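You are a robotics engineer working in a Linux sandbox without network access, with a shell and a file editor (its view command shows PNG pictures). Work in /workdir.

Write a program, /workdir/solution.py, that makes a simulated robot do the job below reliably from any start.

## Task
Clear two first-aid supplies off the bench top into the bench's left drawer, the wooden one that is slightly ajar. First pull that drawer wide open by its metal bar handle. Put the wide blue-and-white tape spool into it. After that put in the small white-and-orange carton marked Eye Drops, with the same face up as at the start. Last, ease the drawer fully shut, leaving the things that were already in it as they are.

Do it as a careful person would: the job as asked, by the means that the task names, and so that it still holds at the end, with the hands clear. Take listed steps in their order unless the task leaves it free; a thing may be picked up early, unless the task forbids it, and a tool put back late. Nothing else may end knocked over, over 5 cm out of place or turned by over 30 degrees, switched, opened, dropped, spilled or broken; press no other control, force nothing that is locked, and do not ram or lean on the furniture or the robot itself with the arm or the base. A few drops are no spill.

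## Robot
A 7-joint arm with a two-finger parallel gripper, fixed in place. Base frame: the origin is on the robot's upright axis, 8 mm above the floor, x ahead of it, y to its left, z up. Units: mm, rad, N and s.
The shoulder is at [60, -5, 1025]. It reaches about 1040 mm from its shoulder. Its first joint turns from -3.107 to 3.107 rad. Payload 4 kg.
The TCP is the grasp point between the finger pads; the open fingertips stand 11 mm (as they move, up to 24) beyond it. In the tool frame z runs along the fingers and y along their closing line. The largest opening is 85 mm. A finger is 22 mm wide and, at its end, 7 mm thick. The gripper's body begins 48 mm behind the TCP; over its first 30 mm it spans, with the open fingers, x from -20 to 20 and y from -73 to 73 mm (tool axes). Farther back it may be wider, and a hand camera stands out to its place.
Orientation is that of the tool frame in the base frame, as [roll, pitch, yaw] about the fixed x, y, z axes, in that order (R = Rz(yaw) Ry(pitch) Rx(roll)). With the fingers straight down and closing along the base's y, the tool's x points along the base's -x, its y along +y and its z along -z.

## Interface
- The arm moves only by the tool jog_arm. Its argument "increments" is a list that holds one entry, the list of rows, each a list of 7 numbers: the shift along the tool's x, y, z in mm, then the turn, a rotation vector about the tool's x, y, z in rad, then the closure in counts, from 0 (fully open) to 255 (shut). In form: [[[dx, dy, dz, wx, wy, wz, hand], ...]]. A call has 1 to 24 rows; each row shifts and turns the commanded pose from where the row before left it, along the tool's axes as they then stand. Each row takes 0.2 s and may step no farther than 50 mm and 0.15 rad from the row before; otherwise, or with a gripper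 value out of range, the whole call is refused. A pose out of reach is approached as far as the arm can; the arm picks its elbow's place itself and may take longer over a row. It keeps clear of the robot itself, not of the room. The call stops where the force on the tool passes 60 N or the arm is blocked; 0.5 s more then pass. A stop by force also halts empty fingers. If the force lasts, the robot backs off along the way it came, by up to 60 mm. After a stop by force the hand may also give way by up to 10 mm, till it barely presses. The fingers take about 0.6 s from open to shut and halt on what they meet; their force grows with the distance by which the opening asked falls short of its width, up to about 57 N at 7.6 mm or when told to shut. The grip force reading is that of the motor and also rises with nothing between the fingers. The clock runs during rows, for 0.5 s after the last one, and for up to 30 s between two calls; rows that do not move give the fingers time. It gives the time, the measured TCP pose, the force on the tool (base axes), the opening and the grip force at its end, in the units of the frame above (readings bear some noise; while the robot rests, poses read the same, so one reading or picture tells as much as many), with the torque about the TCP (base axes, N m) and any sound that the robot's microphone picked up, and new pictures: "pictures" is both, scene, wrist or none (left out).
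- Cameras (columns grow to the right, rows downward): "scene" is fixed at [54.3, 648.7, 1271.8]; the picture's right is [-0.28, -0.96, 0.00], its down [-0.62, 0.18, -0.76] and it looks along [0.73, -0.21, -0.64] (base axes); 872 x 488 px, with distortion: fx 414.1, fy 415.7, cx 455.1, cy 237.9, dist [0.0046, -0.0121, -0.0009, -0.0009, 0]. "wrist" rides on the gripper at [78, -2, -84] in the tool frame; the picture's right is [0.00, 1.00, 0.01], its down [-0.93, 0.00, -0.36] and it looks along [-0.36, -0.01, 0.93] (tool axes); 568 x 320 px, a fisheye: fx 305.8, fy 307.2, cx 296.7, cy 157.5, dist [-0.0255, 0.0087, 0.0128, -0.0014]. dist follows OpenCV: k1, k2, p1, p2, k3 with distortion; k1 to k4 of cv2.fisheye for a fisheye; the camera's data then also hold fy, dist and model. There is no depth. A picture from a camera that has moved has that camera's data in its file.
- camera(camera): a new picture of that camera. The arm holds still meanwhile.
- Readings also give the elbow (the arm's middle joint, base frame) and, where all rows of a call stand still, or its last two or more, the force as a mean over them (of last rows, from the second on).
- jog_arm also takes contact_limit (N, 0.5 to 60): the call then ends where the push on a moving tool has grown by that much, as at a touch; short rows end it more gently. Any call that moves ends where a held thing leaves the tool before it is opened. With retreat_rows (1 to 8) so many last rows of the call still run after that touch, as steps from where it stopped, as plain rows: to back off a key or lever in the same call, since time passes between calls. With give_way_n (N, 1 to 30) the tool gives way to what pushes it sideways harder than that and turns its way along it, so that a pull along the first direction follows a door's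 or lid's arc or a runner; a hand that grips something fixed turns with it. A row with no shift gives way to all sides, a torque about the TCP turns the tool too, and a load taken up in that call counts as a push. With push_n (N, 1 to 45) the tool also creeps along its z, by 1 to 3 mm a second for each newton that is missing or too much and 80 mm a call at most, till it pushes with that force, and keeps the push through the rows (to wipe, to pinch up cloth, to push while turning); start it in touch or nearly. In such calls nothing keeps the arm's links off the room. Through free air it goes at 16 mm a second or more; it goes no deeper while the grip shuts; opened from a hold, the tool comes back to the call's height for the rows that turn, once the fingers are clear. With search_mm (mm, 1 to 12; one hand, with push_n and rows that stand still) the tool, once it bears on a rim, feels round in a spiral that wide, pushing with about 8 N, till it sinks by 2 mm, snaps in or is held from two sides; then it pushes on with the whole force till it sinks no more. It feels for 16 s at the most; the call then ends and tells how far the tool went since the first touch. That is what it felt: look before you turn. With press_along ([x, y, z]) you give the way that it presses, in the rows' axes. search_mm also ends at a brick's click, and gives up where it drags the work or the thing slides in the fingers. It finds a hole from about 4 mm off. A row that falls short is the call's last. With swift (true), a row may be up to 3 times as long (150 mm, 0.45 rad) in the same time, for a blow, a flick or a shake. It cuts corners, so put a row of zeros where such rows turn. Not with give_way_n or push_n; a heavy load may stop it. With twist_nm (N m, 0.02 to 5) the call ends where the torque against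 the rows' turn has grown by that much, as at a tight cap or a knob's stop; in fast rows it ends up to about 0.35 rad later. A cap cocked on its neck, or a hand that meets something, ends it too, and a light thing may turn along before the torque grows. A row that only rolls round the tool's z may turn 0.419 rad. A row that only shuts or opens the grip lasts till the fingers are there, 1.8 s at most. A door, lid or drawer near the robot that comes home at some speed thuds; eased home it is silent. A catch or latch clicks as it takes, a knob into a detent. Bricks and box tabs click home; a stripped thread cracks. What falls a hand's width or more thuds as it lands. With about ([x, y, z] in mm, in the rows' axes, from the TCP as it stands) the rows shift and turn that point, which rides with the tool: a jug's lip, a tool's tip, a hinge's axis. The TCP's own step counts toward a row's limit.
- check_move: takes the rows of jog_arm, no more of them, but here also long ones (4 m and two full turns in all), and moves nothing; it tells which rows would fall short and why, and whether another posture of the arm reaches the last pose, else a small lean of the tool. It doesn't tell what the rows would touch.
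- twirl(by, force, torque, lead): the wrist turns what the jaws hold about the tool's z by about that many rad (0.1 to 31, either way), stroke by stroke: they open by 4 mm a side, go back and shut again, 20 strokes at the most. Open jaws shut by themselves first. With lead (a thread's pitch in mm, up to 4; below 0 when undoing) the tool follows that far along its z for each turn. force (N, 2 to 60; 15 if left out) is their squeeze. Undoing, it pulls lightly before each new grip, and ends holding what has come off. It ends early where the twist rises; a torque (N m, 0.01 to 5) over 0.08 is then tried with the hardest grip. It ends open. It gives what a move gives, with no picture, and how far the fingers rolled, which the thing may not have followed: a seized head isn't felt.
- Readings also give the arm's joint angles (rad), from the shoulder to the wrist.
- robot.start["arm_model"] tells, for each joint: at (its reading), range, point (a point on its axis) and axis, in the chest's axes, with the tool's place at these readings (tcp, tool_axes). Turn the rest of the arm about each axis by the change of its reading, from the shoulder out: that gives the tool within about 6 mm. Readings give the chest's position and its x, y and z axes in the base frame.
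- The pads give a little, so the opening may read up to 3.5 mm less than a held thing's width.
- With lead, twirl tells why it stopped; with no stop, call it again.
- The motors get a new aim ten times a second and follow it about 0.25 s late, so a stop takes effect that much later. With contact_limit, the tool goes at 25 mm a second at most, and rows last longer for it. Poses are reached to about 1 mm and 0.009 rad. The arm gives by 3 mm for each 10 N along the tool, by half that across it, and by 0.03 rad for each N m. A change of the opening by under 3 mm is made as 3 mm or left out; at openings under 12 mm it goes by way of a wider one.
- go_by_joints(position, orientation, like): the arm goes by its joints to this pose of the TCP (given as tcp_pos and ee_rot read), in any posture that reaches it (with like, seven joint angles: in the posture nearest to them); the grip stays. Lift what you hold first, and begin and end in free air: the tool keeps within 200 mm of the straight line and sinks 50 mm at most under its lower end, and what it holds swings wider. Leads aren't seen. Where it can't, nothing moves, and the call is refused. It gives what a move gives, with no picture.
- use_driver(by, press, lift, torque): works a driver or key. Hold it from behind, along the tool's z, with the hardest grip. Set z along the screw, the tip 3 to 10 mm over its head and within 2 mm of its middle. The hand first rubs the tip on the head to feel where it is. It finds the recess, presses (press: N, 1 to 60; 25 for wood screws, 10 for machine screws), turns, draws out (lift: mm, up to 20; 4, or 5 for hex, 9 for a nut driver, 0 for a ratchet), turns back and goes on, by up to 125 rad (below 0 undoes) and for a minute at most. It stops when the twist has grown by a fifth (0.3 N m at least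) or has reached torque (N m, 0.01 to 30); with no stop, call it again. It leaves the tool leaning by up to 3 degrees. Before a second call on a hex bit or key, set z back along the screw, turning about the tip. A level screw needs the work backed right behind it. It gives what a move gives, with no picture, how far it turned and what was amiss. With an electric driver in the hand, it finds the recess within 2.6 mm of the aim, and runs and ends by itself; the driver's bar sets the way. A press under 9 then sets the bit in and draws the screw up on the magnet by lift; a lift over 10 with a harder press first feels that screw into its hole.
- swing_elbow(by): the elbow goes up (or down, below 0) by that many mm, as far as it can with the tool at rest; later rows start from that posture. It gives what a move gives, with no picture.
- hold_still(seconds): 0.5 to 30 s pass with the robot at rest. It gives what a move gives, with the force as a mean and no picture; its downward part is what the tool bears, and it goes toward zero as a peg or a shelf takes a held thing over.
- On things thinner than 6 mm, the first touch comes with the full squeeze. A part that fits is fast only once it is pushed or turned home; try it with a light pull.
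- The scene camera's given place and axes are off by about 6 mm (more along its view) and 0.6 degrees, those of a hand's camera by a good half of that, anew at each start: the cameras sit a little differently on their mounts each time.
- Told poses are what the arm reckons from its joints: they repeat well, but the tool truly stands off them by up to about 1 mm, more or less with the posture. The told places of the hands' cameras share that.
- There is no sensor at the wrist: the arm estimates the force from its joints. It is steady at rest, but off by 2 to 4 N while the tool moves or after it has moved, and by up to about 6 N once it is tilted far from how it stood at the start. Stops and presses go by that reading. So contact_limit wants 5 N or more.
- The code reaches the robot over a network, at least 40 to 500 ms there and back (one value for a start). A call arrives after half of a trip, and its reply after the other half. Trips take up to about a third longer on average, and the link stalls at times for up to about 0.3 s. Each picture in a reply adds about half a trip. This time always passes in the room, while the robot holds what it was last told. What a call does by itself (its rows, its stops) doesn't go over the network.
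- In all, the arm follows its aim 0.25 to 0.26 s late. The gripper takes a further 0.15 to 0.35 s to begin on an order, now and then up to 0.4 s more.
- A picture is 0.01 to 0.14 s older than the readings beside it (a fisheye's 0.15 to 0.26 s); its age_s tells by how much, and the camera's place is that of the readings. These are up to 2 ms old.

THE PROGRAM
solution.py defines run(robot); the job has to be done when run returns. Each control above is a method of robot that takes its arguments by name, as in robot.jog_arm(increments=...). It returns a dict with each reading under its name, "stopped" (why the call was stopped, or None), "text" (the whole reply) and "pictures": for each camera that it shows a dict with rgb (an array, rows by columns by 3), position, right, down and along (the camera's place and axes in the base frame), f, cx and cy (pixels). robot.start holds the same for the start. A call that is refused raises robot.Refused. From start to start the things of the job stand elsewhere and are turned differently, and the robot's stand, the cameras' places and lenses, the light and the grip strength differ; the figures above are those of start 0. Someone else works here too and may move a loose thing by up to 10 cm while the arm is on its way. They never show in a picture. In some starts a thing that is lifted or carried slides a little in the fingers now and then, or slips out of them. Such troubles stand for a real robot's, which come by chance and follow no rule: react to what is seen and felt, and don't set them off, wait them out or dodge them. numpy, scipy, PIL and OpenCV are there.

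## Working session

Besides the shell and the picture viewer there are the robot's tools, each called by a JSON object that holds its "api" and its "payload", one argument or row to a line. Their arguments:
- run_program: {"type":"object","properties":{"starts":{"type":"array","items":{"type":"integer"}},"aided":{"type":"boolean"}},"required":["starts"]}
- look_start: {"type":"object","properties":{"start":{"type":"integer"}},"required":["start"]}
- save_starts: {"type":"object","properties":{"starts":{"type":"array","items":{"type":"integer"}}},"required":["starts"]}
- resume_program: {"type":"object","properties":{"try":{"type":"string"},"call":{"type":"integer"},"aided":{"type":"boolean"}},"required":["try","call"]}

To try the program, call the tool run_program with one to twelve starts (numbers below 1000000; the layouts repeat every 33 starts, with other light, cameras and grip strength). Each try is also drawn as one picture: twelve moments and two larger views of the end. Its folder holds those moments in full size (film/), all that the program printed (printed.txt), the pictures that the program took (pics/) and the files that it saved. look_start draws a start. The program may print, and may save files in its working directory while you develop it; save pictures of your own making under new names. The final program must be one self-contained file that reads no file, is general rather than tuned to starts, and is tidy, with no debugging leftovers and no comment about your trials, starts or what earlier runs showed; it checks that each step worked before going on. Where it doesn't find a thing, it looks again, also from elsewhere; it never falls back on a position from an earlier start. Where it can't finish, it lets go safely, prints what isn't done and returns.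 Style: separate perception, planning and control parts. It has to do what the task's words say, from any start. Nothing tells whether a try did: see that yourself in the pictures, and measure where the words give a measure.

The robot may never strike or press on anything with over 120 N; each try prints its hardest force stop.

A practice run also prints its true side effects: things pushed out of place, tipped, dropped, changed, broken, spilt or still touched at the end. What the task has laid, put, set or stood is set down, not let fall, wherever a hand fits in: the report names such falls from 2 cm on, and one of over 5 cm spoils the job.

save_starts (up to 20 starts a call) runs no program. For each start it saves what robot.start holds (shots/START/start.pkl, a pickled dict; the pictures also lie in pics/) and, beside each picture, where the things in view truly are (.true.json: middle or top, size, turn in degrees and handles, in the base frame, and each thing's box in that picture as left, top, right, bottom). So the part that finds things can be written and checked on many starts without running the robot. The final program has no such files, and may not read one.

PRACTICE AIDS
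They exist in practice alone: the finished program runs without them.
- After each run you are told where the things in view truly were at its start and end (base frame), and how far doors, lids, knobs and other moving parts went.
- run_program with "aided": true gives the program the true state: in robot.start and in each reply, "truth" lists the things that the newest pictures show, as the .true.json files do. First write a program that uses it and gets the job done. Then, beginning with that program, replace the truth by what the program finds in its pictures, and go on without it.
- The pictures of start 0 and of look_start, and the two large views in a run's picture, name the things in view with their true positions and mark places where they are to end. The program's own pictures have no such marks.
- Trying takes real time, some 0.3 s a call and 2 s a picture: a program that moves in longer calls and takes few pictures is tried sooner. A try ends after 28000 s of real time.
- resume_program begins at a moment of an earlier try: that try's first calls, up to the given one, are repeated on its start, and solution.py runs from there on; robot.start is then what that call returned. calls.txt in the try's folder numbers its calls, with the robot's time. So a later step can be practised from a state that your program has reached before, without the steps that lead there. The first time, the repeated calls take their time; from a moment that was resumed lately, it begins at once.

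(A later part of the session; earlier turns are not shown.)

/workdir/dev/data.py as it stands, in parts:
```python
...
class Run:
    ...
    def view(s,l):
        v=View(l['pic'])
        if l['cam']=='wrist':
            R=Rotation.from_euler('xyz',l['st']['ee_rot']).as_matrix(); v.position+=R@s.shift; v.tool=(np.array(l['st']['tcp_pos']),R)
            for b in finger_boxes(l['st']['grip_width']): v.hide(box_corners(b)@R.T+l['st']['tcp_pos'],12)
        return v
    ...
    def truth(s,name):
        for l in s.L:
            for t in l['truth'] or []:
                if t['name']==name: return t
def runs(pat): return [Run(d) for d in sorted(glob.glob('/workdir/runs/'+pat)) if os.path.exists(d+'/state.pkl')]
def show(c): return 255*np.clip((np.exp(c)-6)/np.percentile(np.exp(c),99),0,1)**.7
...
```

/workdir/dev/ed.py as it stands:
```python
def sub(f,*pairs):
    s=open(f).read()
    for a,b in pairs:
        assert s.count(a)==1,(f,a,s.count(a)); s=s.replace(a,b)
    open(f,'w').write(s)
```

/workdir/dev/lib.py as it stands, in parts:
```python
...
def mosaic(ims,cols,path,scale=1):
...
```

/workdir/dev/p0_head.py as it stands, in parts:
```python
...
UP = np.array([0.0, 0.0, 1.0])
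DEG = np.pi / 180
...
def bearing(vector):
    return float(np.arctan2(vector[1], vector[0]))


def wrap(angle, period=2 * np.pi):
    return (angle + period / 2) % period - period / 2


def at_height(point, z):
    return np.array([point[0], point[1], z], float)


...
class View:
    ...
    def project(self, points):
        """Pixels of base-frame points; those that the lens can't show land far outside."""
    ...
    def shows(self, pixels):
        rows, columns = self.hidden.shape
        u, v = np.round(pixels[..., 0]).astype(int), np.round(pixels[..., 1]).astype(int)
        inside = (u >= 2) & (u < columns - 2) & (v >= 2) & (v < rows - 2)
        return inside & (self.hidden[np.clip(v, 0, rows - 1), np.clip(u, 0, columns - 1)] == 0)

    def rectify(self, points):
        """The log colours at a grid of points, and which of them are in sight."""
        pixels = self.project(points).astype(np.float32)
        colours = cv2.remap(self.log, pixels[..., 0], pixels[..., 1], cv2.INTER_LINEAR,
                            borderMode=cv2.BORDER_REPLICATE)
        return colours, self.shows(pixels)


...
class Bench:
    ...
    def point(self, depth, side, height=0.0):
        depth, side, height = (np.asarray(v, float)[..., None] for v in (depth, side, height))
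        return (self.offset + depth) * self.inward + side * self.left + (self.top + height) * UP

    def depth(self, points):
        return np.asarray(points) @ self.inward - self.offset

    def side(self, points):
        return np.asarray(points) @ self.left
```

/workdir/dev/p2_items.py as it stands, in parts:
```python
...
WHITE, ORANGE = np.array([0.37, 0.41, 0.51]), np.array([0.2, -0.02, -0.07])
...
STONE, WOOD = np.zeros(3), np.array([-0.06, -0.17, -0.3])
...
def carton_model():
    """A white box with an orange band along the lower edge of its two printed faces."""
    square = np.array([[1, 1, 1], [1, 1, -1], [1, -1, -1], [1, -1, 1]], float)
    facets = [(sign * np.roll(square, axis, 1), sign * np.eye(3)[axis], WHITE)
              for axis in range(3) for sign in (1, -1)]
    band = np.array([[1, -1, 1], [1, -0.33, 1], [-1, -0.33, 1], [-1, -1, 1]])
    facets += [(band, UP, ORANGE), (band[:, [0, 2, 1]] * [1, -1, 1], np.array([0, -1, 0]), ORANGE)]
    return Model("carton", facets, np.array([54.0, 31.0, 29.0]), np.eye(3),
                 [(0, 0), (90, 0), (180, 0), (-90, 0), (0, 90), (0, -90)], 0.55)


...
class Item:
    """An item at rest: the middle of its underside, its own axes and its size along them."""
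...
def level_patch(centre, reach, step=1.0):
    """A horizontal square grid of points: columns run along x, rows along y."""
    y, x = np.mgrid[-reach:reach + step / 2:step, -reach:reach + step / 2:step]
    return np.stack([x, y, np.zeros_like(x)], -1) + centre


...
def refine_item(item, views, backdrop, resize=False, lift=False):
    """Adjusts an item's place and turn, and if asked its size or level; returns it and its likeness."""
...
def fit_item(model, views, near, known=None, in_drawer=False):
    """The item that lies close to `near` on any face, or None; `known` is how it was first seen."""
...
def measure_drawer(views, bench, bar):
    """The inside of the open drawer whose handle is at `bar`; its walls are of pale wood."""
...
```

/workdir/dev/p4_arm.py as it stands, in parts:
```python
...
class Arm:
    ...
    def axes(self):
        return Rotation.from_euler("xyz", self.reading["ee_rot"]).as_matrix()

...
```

{"api": "run_program", "payload": {
  "starts": [44,45,46,47,48,49,50,51],
  "aided": true
}}

```text
start 44: the program ran to its end; ended at 897 s after 565 calls; force stops 0; side effects: tape spool was dropped, not set down; tape spool was let fall 19 cm into its place; picture: runs/041_start44/film.png
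truly, at the start (base frame, mm): left bench drawer middle [828.0, 169.0, 598.0], slid to 38.7 (shut 0.0, open 319.0); tape spool middle [900.0, 9.0, 743.0], turned 101.0 degrees; eye drop carton middle [633.0, 1.0, 745.0], turned 86.0 degrees; sponge middle [482.0, -469.0, 744.0]; right bench drawer middle [419.0, -330.0, 598.0], slid to 0.0 (shut 0.0, open 319.0)
truly, at the end (base frame, mm): left bench drawer middle [622.0, 359.0, 598.0], slid to 319.2 (shut 0.0, open 319.0); tape spool middle [777.0, 344.0, 587.0], turned 64.0 degrees; left drawer of the bench top [662.0, 323.0, 569.0], turned -133.0 degrees; eye drop carton middle [633.0, 1.0, 745.0], turned 86.0 degrees; gauze roll middle [757.0, 521.0, 581.0]; gauze roll middle [711.0, 567.0, 582.0]; narrow tablet strip middle [621.0, 486.0, 571.0], turned -94.0 degrees; narrow tablet strip middle [756.0, 409.0, 571.0], turned -122.0 degrees; narrow tape spool middle [840.0, 499.0, 576.0], turned -81.0 degrees; ear drop carton middle [579.0, 405.0, 584.0], turned -93.0 degrees; nose drop carton middle [642.0, 352.0, 584.0], turned -102.0 degrees; burn gel carton middle [687.0, 304.0, 584.0], turned -106.0 degrees; narrow tablet strip middle [833.0, 315.0, 571.0], turned 13.0 degrees; narrow tape spool middle [933.0, 437.0, 576.0], turned -180.0 degrees; box of plasters middle [639.0, 211.0, 582.0], turned -147.0 degrees; box of plasters middle [469.0, 315.0, 582.0], turned -143.0 degrees
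truly, parts that move: left bench drawer slides from 0 (shut) to 319 (open) mm: 38.7 at the start, 38.7 to 319.2 on the way, 319.2 at the end; right bench drawer slides from 0 (shut) to 319 (open) mm: 0 at the start, 0 to 0 on the way, 0 at the end; thermometer button slides from 0 (shut) to 1 (open) mm: -0 at the start, -0 to -0 on the way, -0 at the end; dial turns from 0 (shut) to 355 (open) degrees: 0 at the start, 0 to 0 on the way, 0 at the end; spray bottle trigger turns from 0 (shut) to 20 (open) degrees: -0 at the start, -0 to -0 on the way, -0 at the end
Trying again: the item slipped out of the fingers.
Trying again: the hand cannot get at the spool.
Trying again: the hand cannot get at the spool.
Stopped: the spool was not found. Not done: putting in the tape spool, putting in the eye drop carton, shutting the drawer.

start 45: the program ran to its end; ended at 339 s after 248 calls; force stops 0; side effects: tape spool was dropped, not set down; tape spool was let fall 19 cm into its place; picture: runs/041_start45/film.png
truly, at the start (base frame, mm): left bench drawer middle [851.0, 31.0, 584.0], slid to 41.5 (shut 0.0, open 342.0); tape spool middle [632.0, -78.0, 726.0], turned -73.0 degrees; eye drop carton middle [841.0, -58.0, 728.0], turned 64.0 degrees
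truly, at the end (base frame, mm): left bench drawer middle [654.0, 258.0, 584.0], slid to 342.0 (shut 0.0, open 342.0); tape spool middle [603.0, 163.0, 577.0], turned 13.0 degrees; left drawer of the bench top [692.0, 215.0, 556.0], turned -139.0 degrees; eye drop carton middle [841.0, -58.0, 728.0], turned 64.0 degrees; narrow tablet strip middle [775.0, 301.0, 559.0], turned -141.0 degrees; narrow tablet strip middle [853.0, 211.0, 559.0], turned -133.0 degrees; narrow tape spool middle [904.0, 377.0, 563.0], turned -157.0 degrees; gauze roll middle [816.0, 415.0, 569.0]; burn gel carton middle [714.0, 188.0, 571.0], turned -137.0 degrees; narrow tape spool middle [1000.0, 278.0, 563.0], turned -109.0 degrees; nose drop carton middle [661.0, 262.0, 571.0], turned -120.0 degrees; gauze roll middle [773.0, 469.0, 570.0]; narrow tablet strip middle [686.0, 401.0, 559.0], turned 33.0 degrees; ear drop carton middle [607.0, 326.0, 571.0], turned -124.0 degrees; box of plasters middle [644.0, 73.0, 569.0], turned -167.0 degrees
truly, parts that move: left bench drawer slides from 0 (shut) to 342 (open) mm: 41.5 at the start, 41.5 to 342 on the way, 342 at the end; right bench drawer slides from 0 (shut) to 342 (open) mm: 0 at the start, 0 to 0 on the way, 0 at the end; thermometer button slides from 0 (shut) to 1 (open) mm: -0 at the start, -0 to -0 on the way, -0 at the end; dial turns from 0 (shut) to 355 (open) degrees: 0 at the start, 0 to 0 on the way, 0 at the end
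Trying again: the item slipped out of the fingers.
Stopped: the hand did not get to [873.0, 403.0, 814.0]. Not done: putting in the tape spool, putting in the eye drop carton, shutting the drawer.

start 46: the program ran to its end; ended at 1087 s after 747 calls; force stops 0; side effects: eye drops was dropped, not set down; tape spool was dropped, not set down; tape spool was let fall 20 cm into its place; picture: runs/041_start46/film.png
truly, at the start (base frame, mm): left bench drawer middle [837.0, -60.0, 577.0], slid to 41.6 (shut 0.0, open 343.0); tape spool middle [793.0, 40.0, 718.0], turned -22.0 degrees; eye drop carton middle [830.0, -95.0, 720.0], turned 152.0 degrees
truly, at the end (base frame, mm): left bench drawer middle [869.0, -87.0, 577.0], slid to 0.0 (shut 0.0, open 343.0)
truly, parts that move: left bench drawer slides from 0 (shut) to 343 (open) mm: 41.6 at the start, -0 to 342.9 on the way, 0 at the end; right bench drawer slides from 0 (shut) to 343 (open) mm: 0 at the start, 0 to 0 on the way, 0 at the end; thermometer button slides from 0 (shut) to 1 (open) mm: -0 at the start, -0 to -0 on the way, -0 at the end; dial turns from 0 (shut) to 355 (open) degrees: 0 at the start, 0 to 0 on the way, 0 at the end; spray bottle trigger turns from 0 (shut) to 20 (open) degrees: -0 at the start, -0 to -0 on the way, -0 at the end
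Trying again: the item slipped out of the fingers.
Trying again: the item slipped out of the fingers.
The spool and the carton are in the drawer, and it is shut.

start 47: the program ran to its end; ended at 1085 s after 603 calls; force stops 0; side effects: none; picture: runs/041_start47/film.png
truly, at the start (base frame, mm): left bench drawer middle [750.0, 426.0, 630.0], slid to 41.5 (shut 0.0, open 342.0); tape spool middle [885.0, 448.0, 781.0], turned 130.0 degrees; eye drop carton middle [736.0, 197.0, 783.0], turned -21.0 degrees
truly, at the end (base frame, mm): left bench drawer middle [791.0, 426.0, 630.0], slid to -0.0 (shut 0.0, open 342.0)
truly, parts that move: left bench drawer slides from 0 (shut) to 342 (open) mm: 41.5 at the start, -0 to 342.4 on the way, -0 at the end; right bench drawer slides from 0 (shut) to 342 (open) mm: 0 at the start, 0 to 0 on the way, 0 at the end
Trying again: the item slipped out of the fingers.
Trying again: the item slipped out of the fingers.
The spool and the carton are in the drawer, and it is shut.

start 48: the program ran to its end; ended at 1520 s after 967 calls; force stops 0; side effects: tape spool was dropped, not set down; eye drops was dropped, not set down; tape spool was let fall 21 cm into its place; picture: runs/041_start48/film.png
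truly, at the start (base frame, mm): left bench drawer middle [809.0, -229.0, 602.0], slid to 43.1 (shut 0.0, open 356.0); tape spool middle [691.0, -175.0, 747.0], turned 138.0 degrees; eye drop carton middle [607.0, -404.0, 749.0], turned 155.0 degrees
truly, at the end (base frame, mm): left bench drawer middle [838.0, -260.0, 602.0], slid to 0.0 (shut 0.0, open 356.0)
truly, parts that move: left bench drawer slides from 0 (shut) to 356 (open) mm: 43.1 at the start, -0 to 355.9 on the way, 0 at the end; right bench drawer slides from 0 (shut) to 356 (open) mm: 0 at the start, 0 to 0 on the way, 0 at the end; thermometer button slides from 0 (shut) to 1 (open) mm: -0 at the start, -0 to -0 on the way, -0 at the end
Trying again: the item slipped out of the fingers.
Trying again: the carton is no longer where it was seen.
Trying again: the carton is no longer where it was seen.
Trying again: the carton is no longer where it was seen.
Trying again: the carton is no longer where it was seen.
Trying again: the carton is no longer where it was seen.
Trying again: the carton is no longer where it was seen.
Trying again: the item slipped out of the fingers.
Trying again: the carton is no longer where it was seen.
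The spool and the carton are in the drawer, and it is shut.

start 49: the program ran to its end; ended at 757 s after 556 calls; force stops 0; side effects: tape spool was dropped, not set down; tape spool was let fall 21 cm into its place; picture: runs/041_start49/film.png
truly, at the start (base frame, mm): left bench drawer middle [893.0, -101.0, 643.0], slid to 41.2 (shut 0.0, open 340.0); tape spool middle [685.0, -212.0, 798.0], turned 23.0 degrees; eye drop carton middle [769.0, -339.0, 800.0], turned 55.0 degrees
truly, at the end (base frame, mm): left bench drawer middle [925.0, -127.0, 643.0], slid to 0.0 (shut 0.0, open 340.0)
truly, parts that move: left bench drawer slides from 0 (shut) to 340 (open) mm: 41.2 at the start, -0 to 340.2 on the way, 0 at the end; right bench drawer slides from 0 (shut) to 340 (open) mm: 0 at the start, 0 to 0 on the way, 0 at the end; dial turns from 0 (shut) to 355 (open) degrees: 0 at the start, 0 to 0 on the way, 0 at the end; thermometer button slides from 0 (shut) to 1 (open) mm: -0 at the start, -0 to -0 on the way, -0 at the end; spray bottle trigger turns from 0 (shut) to 20 (open) degrees: -0 at the start, -0 to -0 on the way, -0 at the end
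Trying again: the item slipped out of the fingers.
Trying again: the item slipped out of the fingers.
The spool and the carton are in the drawer, and it is shut.

start 50: the program ran to its end; ended at 2226 s after 1760 calls; force stops 0; side effects: none; picture: runs/041_start50/film.png
truly, at the start (base frame, mm): left bench drawer middle [844.0, 57.0, 596.0], slid to 37.7 (shut 0.0, open 311.0); tape spool middle [831.0, -208.0, 740.0], turned -111.0 degrees; eye drop carton middle [736.0, -138.0, 742.0], turned -136.0 degrees
truly, at the end (base frame, mm): 
truly, parts that move: left bench drawer slides from 0 (shut) to 311 (open) mm: 37.7 at the start, 37.7 to 311.1 on the way, 311.1 at the end; right bench drawer slides from 0 (shut) to 311 (open) mm: 0 at the start, 0 to 0 on the way, 0 at the end; thermometer button slides from 0 (shut) to 1 (open) mm: -0 at the start, -0 to -0 on the way, -0 at the end; dial turns from 0 (shut) to 355 (open) degrees: 0 at the start, 0 to 0 on the way, 0 at the end
Trying again: the item slipped out of the fingers.
Trying again: the hand cannot get at the spool.
Trying again: the hand cannot get at the spool.
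Trying again: the hand cannot get at the spool.
Trying again: the hand cannot get at the spool.
Trying again: the hand cannot get at the spool.
Trying again: the hand cannot get at the spool.
Trying again: the hand cannot get at the spool.
Trying again: the hand cannot get at the spool.
Trying again: the hand cannot get at the spool.
Trying again: the hand cannot get at the spool.
Trying again: the hand cannot get at the spool.
Stopped: the spool could not be set down in the drawer. Not done: putting in the tape spool, putting in the eye drop carton, shutting the drawer.

start 51: the program ran to its end; ended at 904 s after 575 calls; force stops 0; side effects: none; picture: runs/041_start51/film.png
truly, at the start (base frame, mm): left bench drawer middle [356.0, -779.0, 544.0], slid to 37.3 (shut 0.0, open 308.0); tape spool middle [444.0, -707.0, 673.0], turned -119.0 degrees; eye drop carton middle [76.0, -751.0, 674.0], turned 54.0 degrees
truly, at the end (base frame, mm): left bench drawer middle [354.0, -816.0, 544.0], slid to -0.0 (shut 0.0, open 308.0)
truly, parts that move: left bench drawer slides from 0 (shut) to 308 (open) mm: 37.3 at the start, -0 to 307.6 on the way, -0 at the end; right bench drawer slides from 0 (shut) to 308 (open) mm: 0 at the start, 0 to 0 on the way, 0 at the end; dial turns from 0 (shut) to 355 (open) degrees: 0 at the start, 0 to 0 on the way, 0 at the end; thermometer button slides from 0 (shut) to 1 (open) mm: -0 at the start, -0 to -0 on the way, -0 at the end; spray bottle trigger turns from 0 (shut) to 20 (open) degrees: -0 at the start, -0 to -0 on the way, -0 at the end
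Trying again: the item slipped out of the fingers.
Trying again: the item slipped out of the fingers.
Trying again: the carton is no longer where it was seen.
The spool and the carton are in the drawer, and it is shut.
```

```bash
cd /workdir/dev && cat > t_ev.py <<'EOF'
import sys,glob,re,pickle,os
import numpy as np
for d in sorted(glob.glob('/workdir/runs/'+sys.argv[1]+'*')):
    L=pickle.load(open(d+'/log.pkl','rb')); print('==',os.path.basename(d)); last={}; n=0; on=len(sys.argv)>3; prev=''
    for l in open(d+'/trace.txt').read().split('\n'):
        o=None
        if l.startswith('INJECT'): on=True; o=l
        if l.startswith('   pic'):
            i=int(l.split()[1])
            if L[i]['tag']!='held':
                for t in L[i]['truth'] or []:
                    if t['name'] in('tape spool','eye drop carton'):
                        k=np.array(t['centre']+[t['tilt']/10])
                        if np.abs(k-last.get(t['name'],0)).max()>3: last[t['name']]=k; o='TRUE@%d %s %s yaw%d tilt%d %s'%(i,t['name'][:4],np.int_(t['centre']),t['yaw'],t['tilt'],np.int_(t['foot_top_z']))
        if l.startswith('<< fit_item'): o='fit '+re.sub(r'\.\d*','',l[12:])
        if l.startswith('<< newcomers'): o='new '+re.sub(r'\.\d*|array|[() ]','',l[12:])
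        if l.startswith('<< plan_grasp'): o='grasp lean%d %s'%(round(float(re.search(r'lean=\(?([-\d.]+)',l).group(1))*57.3),'TIP'*('True' in l))
        if l.startswith('<< FAIL') and not prev.startswith('<< FAIL'): o=l[3:60]
        if l.startswith('<< set_down') or l.startswith('<< stow'): o=l[3:]
        prev=l
        if o and on and n<int(sys.argv[2]): print('  ',o); n+=1
EOF
python3 t_ev.py 041 34
```

```text
== 041_start44
   INJECT 0 5
   FAIL carry the item slipped out of the fingers
   FAIL set_down the item slipped out of the fingers
   TRUE@27 tape [777 344 587] yaw64 tilt90 [564 609]
   fit None
   fit None
   fit None
   fit None
   fit None
   fit None
   fit None
   fit None
   fit None
   new [[762,355,567]]
   fit spool foot[776 342 567] up[0 1 0] yaw62 size[35 35 27] top[0 0 1]
   FAIL plan_grasp the hand cannot get at the spool
   fit None
   fit None
   fit None
   fit None
   fit None
   fit None
   fit None
   fit None
   fit None
   new [[762,355,567]]
   fit spool foot[777 343 567] up[0 1 0] yaw65 size[35 35 27] top[0 0 1]
   FAIL plan_grasp the hand cannot get at the spool
   fit None
   fit None
   fit None
   fit None
   fit None
   fit None
== 041_start45
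   INJECT 1 5
   FAIL carry the item slipped out of the fingers
   FAIL set_down the item slipped out of the fingers
   TRUE@28 tape [603 163 577] yaw13 tilt90 [548 606]
   fit None
   fit None
   fit None
   fit None
   fit None
   fit None
   fit None
   fit None
   FAIL find_on_top the hand did not get to [873.0, 403.0, 8
== 041_start46
   INJECT 4 7
   FAIL carry the item slipped out of the fingers
   FAIL set_down the item slipped out of the fingers
   TRUE@27 tape [591 231 562] yaw4 tilt0 [549 575]
   fit None
   fit None
   fit None
   fit None
   fit None
   fit None
   fit None
   fit None
   fit None
   new [[592,231,548]]
   fit spool foot[590 231 549 ] up[0 0 1] yaw56 size[38 38 26 ] top[0 0 1]
   grasp lean0 
   set_down True
   TRUE@74 tape [ 715 -136  718] yaw-29 tilt0 [705 731]
   fit spool foot[ 715 -134 704] up[0 0 1] yaw43 size[38 38 26 ] top[0 0 1]
   grasp lean0 
   set_down True
   TRUE@90 tape [615 234 562] yaw3 tilt0 [549 575]
   fit spool foot[615 235 548] up[0 0 1] yaw53 size[38 38 26 ] top[0 0 1]
   stow None
   fit carton foot[830 -94 704] up[0 0 1] yaw153 size[55 32 29 ] top[0 0 1]
   grasp lean16 
   INJECT 2 5
   FAIL carry the item slipped out of the fingers
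   FAIL set_down the item slipped out of the fingers
   TRUE@105 eye  [521  -9 563] yaw-173 tilt0 [549 578]
   fit None
   fit None
   fit None
   fit None
== 041_start47
   INJECT 0 4
   FAIL carry the item slipped out of the fingers
   FAIL set_down the item slipped out of the fingers
   TRUE@37 tape [584 205 781] yaw-108 tilt0 [768 794]
   fit spool foot[585 206 766] up[0 0 1] yaw-1 size[43 43 26 ] top[0 0 1]
   grasp lean0 
   set_down True
   TRUE@47 tape [480 228 612] yaw-100 tilt0 [600 625]
   fit spool foot[481 230 599] up[0 0 1] yaw4 size[43 43 26] top[0 0 1]
   stow None
   fit carton foot[737 197 766] up[0 0 1] yaw-21 size[56 32 31] top[0 0 1]
   grasp lean4 
   INJECT 1 6
   FAIL carry the item slipped out of the fingers
   FAIL set_down the item slipped out of the fingers
   TRUE@62 eye  [527 295 642] yaw46 tilt0 [627 657]
   fit None
   fit None
   fit None
   fit None
   fit None
   fit None
   fit None
   fit None
   fit None
   new [[525,281,599],[567,313,599]]
   fit carton foot[528 296 626] up[0 0 1] yaw45 size[56 32 31] top[0 0 1]
   grasp lean40 
   set_down True
   TRUE@109 eye  [677 296 783] yaw0 tilt0 [768 798]
   fit carton foot[679 297 766] up[0 0 1] yaw0 size[56 32 31] top[0 0 1]
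   grasp lean0 
   set_down True
   TRUE@125 eye  [457 333 615] yaw60 tilt0 [600 630]
== 041_start48
   INJECT 2 5
   FAIL carry the item slipped out of the fingers
   FAIL set_down the item slipped out of the fingers
   TRUE@27 tape [547 -69 587] yaw171 tilt0 [573 600]
   fit None
   fit None
   fit None
   fit None
   fit None
   fit None
   fit None
   fit None
   fit None
   new [[548,-70,572]]
   fit spool foot[549 -69 575] up[0 0 1] yaw71 size[42 42 25] top[0 0 1]
   grasp lean0 
   set_down True
   TRUE@74 tape [ 679 -302  747] yaw161 tilt0 [734 761]
   fit spool foot[ 679 -303 735] up[0 0 1] yaw-1 size[42 42 25] top[0 0 1]
   grasp lean0 
   set_down True
   TRUE@90 tape [537 -56 587] yaw-161 tilt0 [573 600]
   fit spool foot[538 -56 575] up[0 0 1] yaw68 size[42 42 25] top[0 0 1]
   stow None
   fit carton foot[ 602 -403 735] up[0 0 1] yaw154 size[51 34 29 ] top[0 0 1]
   grasp lean0 
   FAIL take the carton is no longer where it was seen
   fit carton foot[ 602 -403 735] up[0 0 1] yaw154 size[52 35 28] top[0 0 1]
   grasp lean0 
   FAIL take the carton is no longer where it was seen
   fit carton foot[ 602 -403 735] up[0 0 1] yaw155 size[51 35 29 ] top[0 0 1]
   grasp lean0 
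   FAIL take the carton is no longer where it was seen
   fit carton foot[ 602 -403 735] up[0 0 1] yaw154 size[52 34 28] top[0 0 1]
== 041_start49
   INJECT 2 4
   FAIL carry the item slipped out of the fingers
   FAIL set_down the item slipped out of the fingers
   TRUE@27 tape [554 -80 627] yaw65 tilt0 [612 642]
   fit None
   fit None
   fit None
   fit None
   fit None
   fit None
   fit None
   fit None
   fit None
   new [[556,-82,610]]
   fit spool foot[554 -80 613] up[0 0 1] yaw12 size[42 42 28] top[0 0 1]
   grasp lean0 
   set_down True
   TRUE@74 tape [ 631 -354  798] yaw21 tilt0 [783 812]
   fit spool foot[ 632 -354 783] up[0 0 1] yaw16 size[42 42 28] top[0 0 1]
   grasp lean0 
   set_down True
   TRUE@90 tape [549 -85 627] yaw74 tilt0 [612 642]
   fit spool foot[550 -85 612] up[0 0 1] yaw70 size[42 42 28] top[0 0 1]
   stow None
   fit carton foot[ 770 -339 783] up[0 0 1] yaw55 size[54 31 32] top[0 0 1]
   grasp lean16 
   INJECT 4 8
   FAIL carry the item slipped out of the fingers
   FAIL set_down the item slipped out of the fingers
   TRUE@104 eye  [ 709 -218  800] yaw91 tilt0 [783 816]
   fit carton foot[ 710 -218 783] up[0 0 1] yaw91 size[53 30 32] top[0 0 1]
   grasp lean0 
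   set_down True
   TRUE@115 eye  [599  22 629] yaw-173 tilt0 [612 645]
== 041_start50
   INJECT 4 7
   FAIL carry the item slipped out of the fingers
   FAIL set_down the item slipped out of the fingers
   TRUE@27 tape [622 391 585] yaw-43 tilt90 [562 607]
   fit None
   fit None
   fit None
   fit None
   fit None
   fit None
   fit None
   fit None
   fit None
   new [[613,399,567]]
   fit spool foot[624 391 567] up[0 1 0] yaw-43 size[36 36 28] top[0 0 1]
   FAIL plan_grasp the hand cannot get at the spool
   fit None
   fit None
   fit None
   fit None
   fit None
   fit None
   fit None
   fit None
   fit None
   new [[613,399,567]]
   fit spool foot[623 392 565] up[0 1 0] yaw-45 size[36 36 28] top[0 0 1]
   FAIL plan_grasp the hand cannot get at the spool
   fit None
   fit None
   fit None
   fit None
   fit None
   fit None
== 041_start51
   INJECT 1 5
   FAIL carry the item slipped out of the fingers
   FAIL set_down the item slipped out of the fingers
   TRUE@27 tape [ 331 -562  530] yaw-103 tilt0 [518 542]
   fit None
   fit None
   fit None
   fit None
   fit None
   fit None
   fit None
   fit None
   fit None
   new [[332,-562,519]]
   fit spool foot[ 332 -562 518] up[0 0 1] yaw58 size[35 35 23] top[0 0 1]
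   grasp lean32 
   set_down True
   TRUE@74 tape [ 153 -692  673] yaw-105 tilt0 [661 685]
   fit spool foot[ 152 -691 661 ] up[0 0 1] yaw67 size[35 35 24] top[0 0 1]
   grasp lean0 
   set_down True
   TRUE@90 tape [ 296 -495  530] yaw-70 tilt0 [518 542]
   fit spool foot[ 297 -495 518] up[0 0 1] yaw31 size[35 35 23] top[0 0 1]
   stow None
   fit carton foot[ 76 -751 661 ] up[0 0 1] yaw55 size[49 28 26] top[0 0 1]
   grasp lean12 
   INJECT 2 13
   FAIL carry the item slipped out of the fingers
   FAIL set_down the item slipped out of the fingers
   TRUE@104 eye  [ 110 -731  674] yaw77 tilt0 [661 688]
   fit carton foot[ 110 -731 661 ] up[0 0 1] yaw78 size[48 27 26] top[0 0 1]
   grasp lean4 
   TRUE@110 eye  [ 173 -799  674] yaw84 tilt0 [661 688]
   FAIL take the carton is no longer where it was seen
```

```bash
cd /workdir/dev && python3 t_ev.py 041_start46 80 | grep -v "fit None" | tail -14; python3 t_ev.py 041_start48 100 | grep -v "fit None" | tail -32; grep "refine carton" ../runs/041_start48/trace.txt | head -14 | cut -c1-150; cat > t_x.py <<'EOF'
from data import *
r=runs('041_start48')[0]
print(r.truth('eye drop carton'))
idx=[i for i,l in enumerate(r.L) if l['tag']=='take']; print(idx)
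i=idx[3]; c=np.array(r.truth('eye drop carton')['centre']); ims=[]
for l in r.L[i-3:i+1]:
    v=r.view(l); col,sh=v.rectify(level_patch(at_height(c,r.bench.top+28),72,0.5)); ims.append(show(col))
mosaic(ims,4,'b.png',1)
EOF
python3 t_x.py
```

```text
   FAIL set_down the item slipped out of the fingers
   TRUE@105 eye  [521  -9 563] yaw-173 tilt0 [549 578]
   new [[520,-14,548],[559,-5,548]]
   fit carton foot[520 -7 549] up[0 0 1] yaw-172 size[55 32 29 ] top[0 0 1]
   grasp lean4 
   set_down True
   TRUE@152 eye  [ 713 -135  720] yaw170 tilt0 [705 734]
   fit carton foot[ 713 -134 704] up[0 0 1] yaw170 size[55 31 29 ] top[0 0 1]
   grasp lean0 
   set_down True
   TRUE@168 eye  [505  -2 563] yaw-160 tilt0 [549 578]
   fit carton foot[504 -0 548] up[0 0 1] yaw-160 size[55 32 29 ] top[0 0 1]
   stow None
   TRUE@173 eye  [ 764 -225  563] yaw-160 tilt0 [549 578]
   FAIL take the carton is no longer where it was seen
   fit carton foot[ 602 -403 735] up[0 0 1] yaw154 size[52 34 28] top[0 0 1]
   grasp lean0 
   FAIL take the carton is no longer where it was seen
   fit carton foot[ 602 -403 735] up[0 0 1] yaw154 size[51 34 28] top[0 0 1]
   grasp lean0 
   FAIL take the carton is no longer where it was seen
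   fit carton foot[ 602 -403 735] up[0 0 1] yaw154 size[51 34 29 ] top[0 0 1]
   grasp lean0 
   FAIL take the carton is no longer where it was seen
   fit carton foot[ 602 -403 735] up[0 0 1] yaw155 size[51 35 28] top[0 0 1]
   grasp lean0 
   INJECT 1 4
   FAIL carry the item slipped out of the fingers
   FAIL set_down the item slipped out of the fingers
   TRUE@147 eye  [ 481 -174  588] yaw-152 tilt0 [573 603]
   new [[485,-184,572],[519,-162,572]]
   fit carton foot[ 484 -173 574] up[0 0 1] yaw-152 size[51 34 29 ] top[0 0 1]
   grasp lean4 
   set_down True
   TRUE@194 eye  [ 698 -258  749] yaw162 tilt0 [734 764]
   fit carton foot[ 698 -259 735] up[0 0 1] yaw162 size[60 35 28] top[0 0 1]
   grasp lean0 
   TRUE@205 eye  [ 747 -270  749] yaw161 tilt0 [734 764]
   FAIL take the carton is no longer where it was seen
   fit carton foot[ 743 -269 735] up[0 0 1] yaw160 size[52 34 29 ] top[0 0 1]
   grasp lean8 
   set_down True
   TRUE@217 eye  [ 470 -154  588] yaw-167 tilt0 [573 603]
   fit carton foot[ 467 -155 577] up[0 0 1] yaw-167 size[51 34 29 ] top[0 0 1]
   stow None
   TRUE@222 eye  [ 710 -417  588] yaw-167 tilt0 [573 603]
   refine carton foot[ 602.9 -403.   735.2] up[0 0 1] yaw154 size[51.  34.8 29. ] top[0 0 1] like 0.77
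   refine carton foot[ 611.6 -406.5  735.2] up[0 0 1] yaw154 size[51.  34.8 29. ] top[0 0 1] like 0.67
   refine carton foot[ 602.9 -403.3  735.2] up[0 0 1] yaw154 size[52.5 35.5 28.2] top[0 0 1] like 0.76
   refine carton foot[ 610.6 -406.3  735.2] up[0 0 1] yaw155 size[52.5 35.5 28.2] top[0 0 1] like 0.67
   refine carton foot[ 602.9 -403.3  735.2] up[0 0 1] yaw155 size[51.3 35.2 29. ] top[0 0 1] like 0.76
   refine carton foot[ 610.9 -406.3  735.2] up[0 0 1] yaw155 size[51.3 35.2 29. ] top[0 0 1] like 0.66
   refine carton foot[ 602.4 -403.   735.2] up[0 0 1] yaw154 size[52.5 34.8 28.2] top[0 0 1] like 0.76
   refine carton foot[ 610.4 -406.   735.2] up[0 0 1] yaw154 size[52.5 34.8 28.2] top[0 0 1] like 0.68
   refine carton foot[ 602.9 -403.   735.2] up[0 0 1] yaw154 size[51.8 34.8 28.7] top[0 0 1] like 0.76
   refine carton foot[ 610.7 -406.2  735.2] up[0 0 1] yaw155 size[51.8 34.8 28.7] top[0 0 1] like 0.68
   refine carton foot[ 602.7 -403.   735.2] up[0 0 1] yaw154 size[51.6 34.8 29. ] top[0 0 1] like 0.77
   refine carton foot[ 611.  -406.5  735.2] up[0 0 1] yaw154 size[51.6 34.8 29. ] top[0 0 1] like 0.67
   refine carton foot[ 602.7 -403.   735.2] up[0 0 1] yaw155 size[51.  35.  28.4] top[0 0 1] like 0.77
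   refine carton foot[ 609.7 -405.7  735.2] up[0 0 1] yaw154 size[51.  35.  28.4] top[0 0 1] like 0.65
{'name': 'eye drop carton', 'centre': [607.0, -404.0, 749.0], 'size': [60.0, 35.0, 30.0], 'yaw': 155.0, 'tilt': 0, 'foot_top_z': [734.0, 764.0]}
[23, 69, 85, 101, 108, 115, 122, 129, 136, 143, 189, 205, 212]
```

View /workdir/pics/b.png

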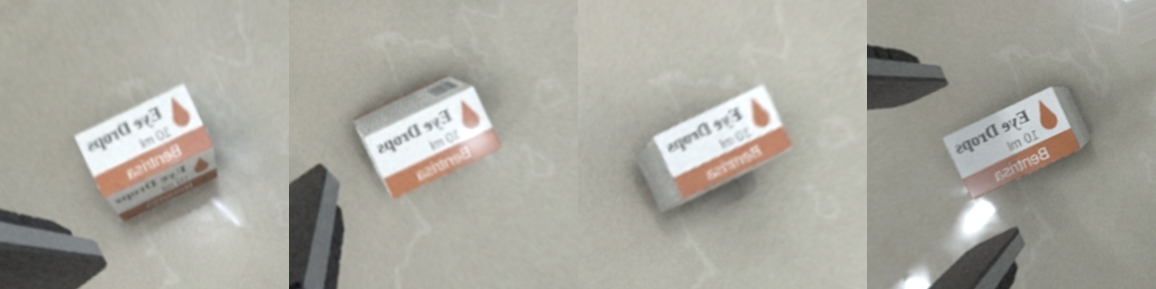

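```bash
cd /workdir/dev && cat mkcases.py t_n.py; ls -la cases.pkl; du -sh ../runs; df -h /workdir | tail -1; free -g | head -2
```

```text
# cases: groups of close-up views with the true item
from data import *
import sys
N={'spool':'tape spool','carton':'eye drop carton'}
cases=[]
for r in runs('0*'):
    if not hasattr(r,'shift'): continue
    tags=[l['tag'] for l in r.L]
    def tr(ks,n):
        for k in ks:
            for t in r.L[k]['truth'] or []:
                if t['name']==N[n]: return t
    for k,l in enumerate(r.L):
        for n in N:
            if l['tag']=='pick_up':
                t=tr([k-1,k-2,k-3],n)
                if t and np.linalg.norm((np.array(t['centre'])-l['st']['tcp_pos'])[:2])<25:
                    cases.append(dict(run=r.name,kind='bench',name=n,ks=[k-3,k-2,k-1],t=t,ground=r.bench.top))
                    t2=tr([k],n)
                    if t2: cases.append(dict(run=r.name,kind='hover',name=n,ks=[k],t=t2,ground=r.bench.top,was=t))
            if l['tag']==n and tags[k-1]!=n:
                t=tr([k,k+1,k+2],n)
                if t: cases.append(dict(run=r.name,kind='bench',name=n,ks=[k,k+1,k+2],t=t,ground=r.bench.top))
            if l['tag']=='check_'+n and tags[k-1]!=l['tag']:
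                t=tr([k,k+1,k+2],n)
                if t: cases.append(dict(run=r.name,kind='drawer',name=n,ks=[k,k+1,k+2],t=t,ground=t['foot_top_z'][0]))
    for c in cases:
        if c['run']==r.name: c['L']=[{kk:vv for kk,vv in r.L[k].items() if kk!='truth'} for k in c['ks']]; c['shift']=r.shift; c['bench']=r.S['bench']
    print(r.name,sorted(set(tags)),len(cases)) if r.name[:3] not in('019','020') and r.name.endswith(('t0','t1','t2','t5')) else 0
pickle.dump(cases,open('cases.pkl','wb'))
import collections; print(collections.Counter((c['kind'],c['name']) for c in cases))
from data import *
import sys
from multiprocessing import Pool
exec(src('n_fit.py'))
np.set_printoptions(precision=2)
C=[c for c in cases() if c['kind']==sys.argv[1] and c['name']==sys.argv[2]]
def f(k):
    c=C[k]; t=c['t']; rng=np.random.default_rng(k); cen=np.array(t['centre']); t0=time.time(); dbg=[]
    if c['kind']=='hover':
        w=c['was']; m,like,it=refine_item(Item(c['name'],at_height(np.array(w['centre'])+rng.uniform(-2,2,3),c['ground']),spin(w['yaw']*DEG),np.array(w['size'])),c['V'],STONE); dbg=[np.ones(1)]*2
    else:
        m,like,it=fit_item(c['name'],c['V'],at_height(cen+rng.uniform(-15,15,3),c['ground']),WOOD if c['kind']=='drawer' else STONE,np.array(t['size']) if c['kind']=='drawer' else None,dbg)
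    e=np.r_[(it.foot-cen)[:2],wrap(bearing(it.axes[:,0])/DEG-t['yaw'],360) if c['name']=='carton' else 0,it.size-t['size']]
    return c['run'],e,like,dbg[0],dbg[1]/dbg[1].max(),time.time()-t0
cv2.setNumThreads(1)
with Pool(os.cpu_count()) as p: R=p.map(f,range(len(C)))
E=np.array([r[1] for r in R]); print(len(R),'mean',E.mean(0),'sd',E.std(0),'max',np.abs(E).max(0),'like',np.percentile([r[2] for r in R],[0,10,50]),'t',np.mean([r[5] for r in R]))
print('coarse',np.percentile([r[3] for r in R],[0,50,100],axis=0)); print('fine',np.percentile([r[4] for r in R],[0,50,100],axis=0))
for r in R:
    if np.abs(r[1]).max()>3 or r[4][0]<1: print(*r[:5])
-rw-r--r-- 1 agent agent 274057127 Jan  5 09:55 cases.pkl
4.4G	../runs
/dev/vda        252G  6.1G   76G   8% /
               total        used        free      shared  buff/cache   available
Mem:               3           0           2           0           1           3
```

```bash
cd /workdir/dev && mkdir -p cs && cat > mkcases.py <<'EOF'
# cases: groups of views with the true item, one file each
from data import *
N={'spool':'tape spool','carton':'eye drop carton'}
done={f.split('-')[0] for f in os.listdir('cs')}
for d in sorted(glob.glob('/workdir/runs/0*')):
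    if os.path.basename(d) in done or os.path.basename(d)<'019' or not os.path.exists(d+'/state.pkl'): continue
    r=Run(d); tags=[l['tag'] for l in r.L]; seen=set()
    def tr(ks,n):
        for k in ks:
            for t in r.L[k]['truth'] or []:
                if t['name']==N[n]: return t
    def save(kind,n,ks,t,**more):
        key=(kind,n,tuple(np.int_(t['centre'])//4))
        if key in seen: return
        seen.add(key)
        pickle.dump(dict(run=r.name,kind=kind,name=n,t=t,L=[{a:b for a,b in r.L[k].items() if a!='truth'} for k in ks],shift=r.shift,bench=r.S['bench'],**more),open('cs/%s-%s-%s-%d.pkl'%(r.name,kind,n,ks[0]),'wb'))
    for k,l in enumerate(r.L):
        for n in N:
            if l['tag'] in('pick_up','take') and tags[k-1]!='map_drawer':
                t=tr([k-3],n); t1=tr([k-1],n)
                if t and t1 and t['centre']==t1['centre'] and np.linalg.norm((np.array(t['centre'])-l['st']['tcp_pos'])[:2])<25: save('bench',n,[k-3,k-2,k-1,k],t,t2=tr([k],n))
            if l['tag']=='map_drawer' and tags[k-1]!='map_drawer':
                ks=list(range(k,k+5)); t=tr(ks,n)
                if t and t['centre'][2]<r.bench.top-30: save('drawer',n,ks,t)
EOF
python3 mkcases.py; rm cases.pkl; ls cs | cut -d- -f2,3 | sort | uniq -c
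cat > t_n.py <<'EOF'
from data import *
import sys
from multiprocessing import Pool
np.set_printoptions(precision=2,suppress=True,linewidth=200)
kind,name=sys.argv[1:3]; model=dict(spool=spool_model,carton=carton_model)[name]()
def f(a):
    k,fn=a; c=pickle.load(open(fn,'rb')); r=Run.__new__(Run); r.shift=c['shift']; V=[r.view(l) for l in c['L']]
    t=c['t']; rng=np.random.default_rng(k); cen=np.array(t['centre']); t0=time.time(); h=[0,1]
    if kind=='bench':
        it=fit_item(model,V[:3],at_height(cen+rng.uniform(-15,15,3),c['bench'][2]))
        if not it: return fn,np.full(6,99),0,h,0,t['tilt']
        like=refine_item(it,V[:3],STONE)[1]
        if c['t2'] and c['t2']['centre']==t['centre']:
            s,l=refine_item(it,V[3:],STONE); h=[np.linalg.norm((s.foot-cen)[:2]),l]
    else:
        it=fit_item(model,V,at_height(cen+rng.uniform(-8,8,3),cen[2]-t['size'][2]/2),Item(model,cen,np.eye(3),np.array(t['size']),UP),in_drawer=True)
        if not it: return fn,np.full(6,99),0,h,0,t['tilt']
        like=refine_item(it,V,WOOD)[1]
    e=np.r_[(it.foot-cen)[:2],wrap(bearing(it.axes[:,0])/DEG-t['yaw'],360) if name=='carton' else 0,it.size-t['size']]
    return fn,e,like,h,it.axes[2,2],t['tilt']
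cv2.setNumThreads(1)
with Pool(2) as p: R=p.map(f,list(enumerate(sorted(glob.glob('cs/*-%s-%s-*'%(kind,name))))))
G=[r for r in R if r[2]]
E=np.array([r[1] for r in G]); H=np.array([r[3] for r in G]); print(len(R),'mean',E.mean(0),'sd',E.std(0),'max',np.abs(E).max(0),'like',np.percentile([r[2] for r in G],[0,10,50]),'hover err',np.percentile(H[:,0],[50,90,100]),'like',np.percentile(H[:,1],[0,10]))
for r in R:
    if np.abs(r[1]).max()>3.5 or (r[4]>.5)!=(r[5]<20) or r[3][0]>3.5: print(*r)
EOF
time python3 t_n.py bench carton; python3 t_n.py drawer carton
python3 - <<'EOF'
from ed import sub
sub('p2_items.py',('''    """A white box with an orange band along the lower edge of its two printed faces."""''','''    """A white box; its two printed faces have an orange band along the lower edge and an orange drop."""'''),
("""    facets += [(band, UP, ORANGE), (band[:, [0, 2, 1]] * [1, -1, 1], np.array([0, -1, 0]), ORANGE)]
""","""    drop = np.array([[-0.76, 0.7, 1], [-0.62, 0.05, 1], [-0.76, -0.2, 1], [-0.9, 0.05, 1]])
    for mark in (band, drop):
        facets += [(mark, UP, ORANGE), (mark[:, [0, 2, 1]] * [1, -1, 1], np.array([0, -1, 0]), ORANGE)]
"""))
EOF
python3 t_n.py bench carton; python3 t_n.py drawer carton
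```

```text
     69 bench-carton
     63 bench-spool
     51 drawer-carton
     56 drawer-spool
69 mean [ 0.46 -0.08  0.09 -0.07  0.15  0.77] sd [1.12 0.81 0.45 1.33 0.41 1.22] max [ 4.7   2.3   1.   10.05  1.    3.25] like [0.73 0.75 0.77] hover err [0.8  2.05 4.14] like [0.55 0.66]
cs/041_start47-bench-carton-117.pkl [ 1.63  0.78  0.   -0.5  -0.25  2.  ] 0.7716647 [np.float64(4.138161701622373), np.float32(0.7694794)] 1.0 0
cs/041_start48-bench-carton-98.pkl [ -4.7    1.27  -1.   -10.05  -0.25  -1.  ] 0.7757052 [np.float64(3.371185346018387), np.float32(0.5486954)] 1.0 0
51 mean [ 0.51  0.57 -0.02  0.    0.    0.  ] sd [1.29 1.07 0.5  0.   0.   0.  ] max [4.23 2.93 1.   0.   0.   0.  ] like [0.62 0.73 0.82] hover err [0. 0. 0.] like [1. 1.]
cs/019_start7-drawer-carton-48.pkl [ 4.23 -0.2   0.    0.    0.    0.  ] 0.8474474 [0, 1] 1.0 0
cs/031_start32-drawer-carton-44.pkl [ 3.56  0.66 -1.    0.    0.    0.  ] 0.8219641 [0, 1] 1.0 0
69 mean [ 0.58 -0.02 -0.28 -0.52  0.17  0.74] sd [0.97 0.74 0.48 0.65 0.42 1.19] max [3.12 1.55 1.   2.2  1.5  3.  ] like [0.78 0.8  0.82] hover err [0.79 2.1  4.54] like [0.7  0.74]
cs/041_start47-bench-carton-117.pkl [ 2.63  0.78  0.   -0.5  -0.25  2.  ] 0.8213826 [np.float64(4.536066810965064), np.float32(0.8070549)] 1.0 0
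51 mean [ 0.38  0.58 -0.3   0.    0.    0.  ] sd [1.3  1.13 0.58 0.   0.   0.  ] max [4.93 3.13 2.   0.   0.   0.  ] like [0.64 0.76 0.84] hover err [0. 0. 0.] like [1. 1.]
cs/019_start7-drawer-carton-48.pkl [4.93 0.3  0.   0.   0.   0.  ] 0.8592927 [0, 1] 1.0 0
real	0m59.217s
user	1m51.477s
sys	0m1.794s
```

```bash
cd /workdir/dev && cat > t_x.py <<'EOF'
from data import *
ims=[]
for n in (44,50,45):
    r=runs('041_start%d'%n)[0]; B=r.bench
    ks=[i for i,l in enumerate(r.L) if l['tag']=='map_drawer']
    V=[r.view(r.L[k]) for k in ks[:5]]; a=measure_drawer(V,B,r.bar-r.pulled*B.inward)
    t=[t for l in r.L[28:] for t in l['truth'] or [] if t['name']=='tape spool'][0]; c=np.array(t['centre'])
    print(n,a,'item depth %.0f side %.0f'%(B.depth(c),B.side(c)),'yaw rel',t['yaw']-B.yaw/DEG,t['size'],'bar',B.depth(r.bar)-r.pulled)
    cand=[r.view(r.L[k]) for k in (ks[5:10] or range(27,len(r.L)))]
    cand=sorted([v for v in cand if v.shows(v.project(c))],key=lambda v:np.linalg.norm(v.position-c))[:2]
    for v in cand:
        im=v.rgb.copy(); cv2.circle(im,tuple(np.int_(v.project(c)).tolist()),32,(255,0,0),1)
        for z in (a.floor,):
            P=np.concatenate([np.linspace(B.point(*p,z-B.top),B.point(*q,z-B.top),60) for p,q in (((a.front,a.right),(a.front,a.left)),((a.front,a.left),(a.back,a.left)),((a.back,a.left),(a.back,a.right)),((a.back,a.right),(a.front,a.right)))])
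            for p in v.project(P): cv2.circle(im,tuple(np.int_(p).tolist()),1,(0,255,0),-1)
        ims.append(im)
mosaic(ims,2,'b.png',1.1)
EOF
python3 t_x.py | sed 's/np.float64//g; s/\(\.[0-9]\)[0-9]*/\1/g'
```

```text
44 Area(front=(-260.9), back=-18.0, right=(403.6), left=(975.6), floor=567.4) item depth -0 side 782 yaw rel 107.0 [35.0, 35.0, 27.0] bar -326.9
50 Area(front=(-252.7), back=-18.0, right=(348.8), left=(904.8), floor=567.2) item depth -241 side 712 yaw rel 0.6 [37.0, 37.0, 26.0] bar -318.7
45 Area(front=(-286.2), back=-18.0, right=(362.1), left=(970.1), floor=555.6) item depth -96 side 563 yaw rel 62.2 [42.0, 42.0, 25.0] bar -352.2
```

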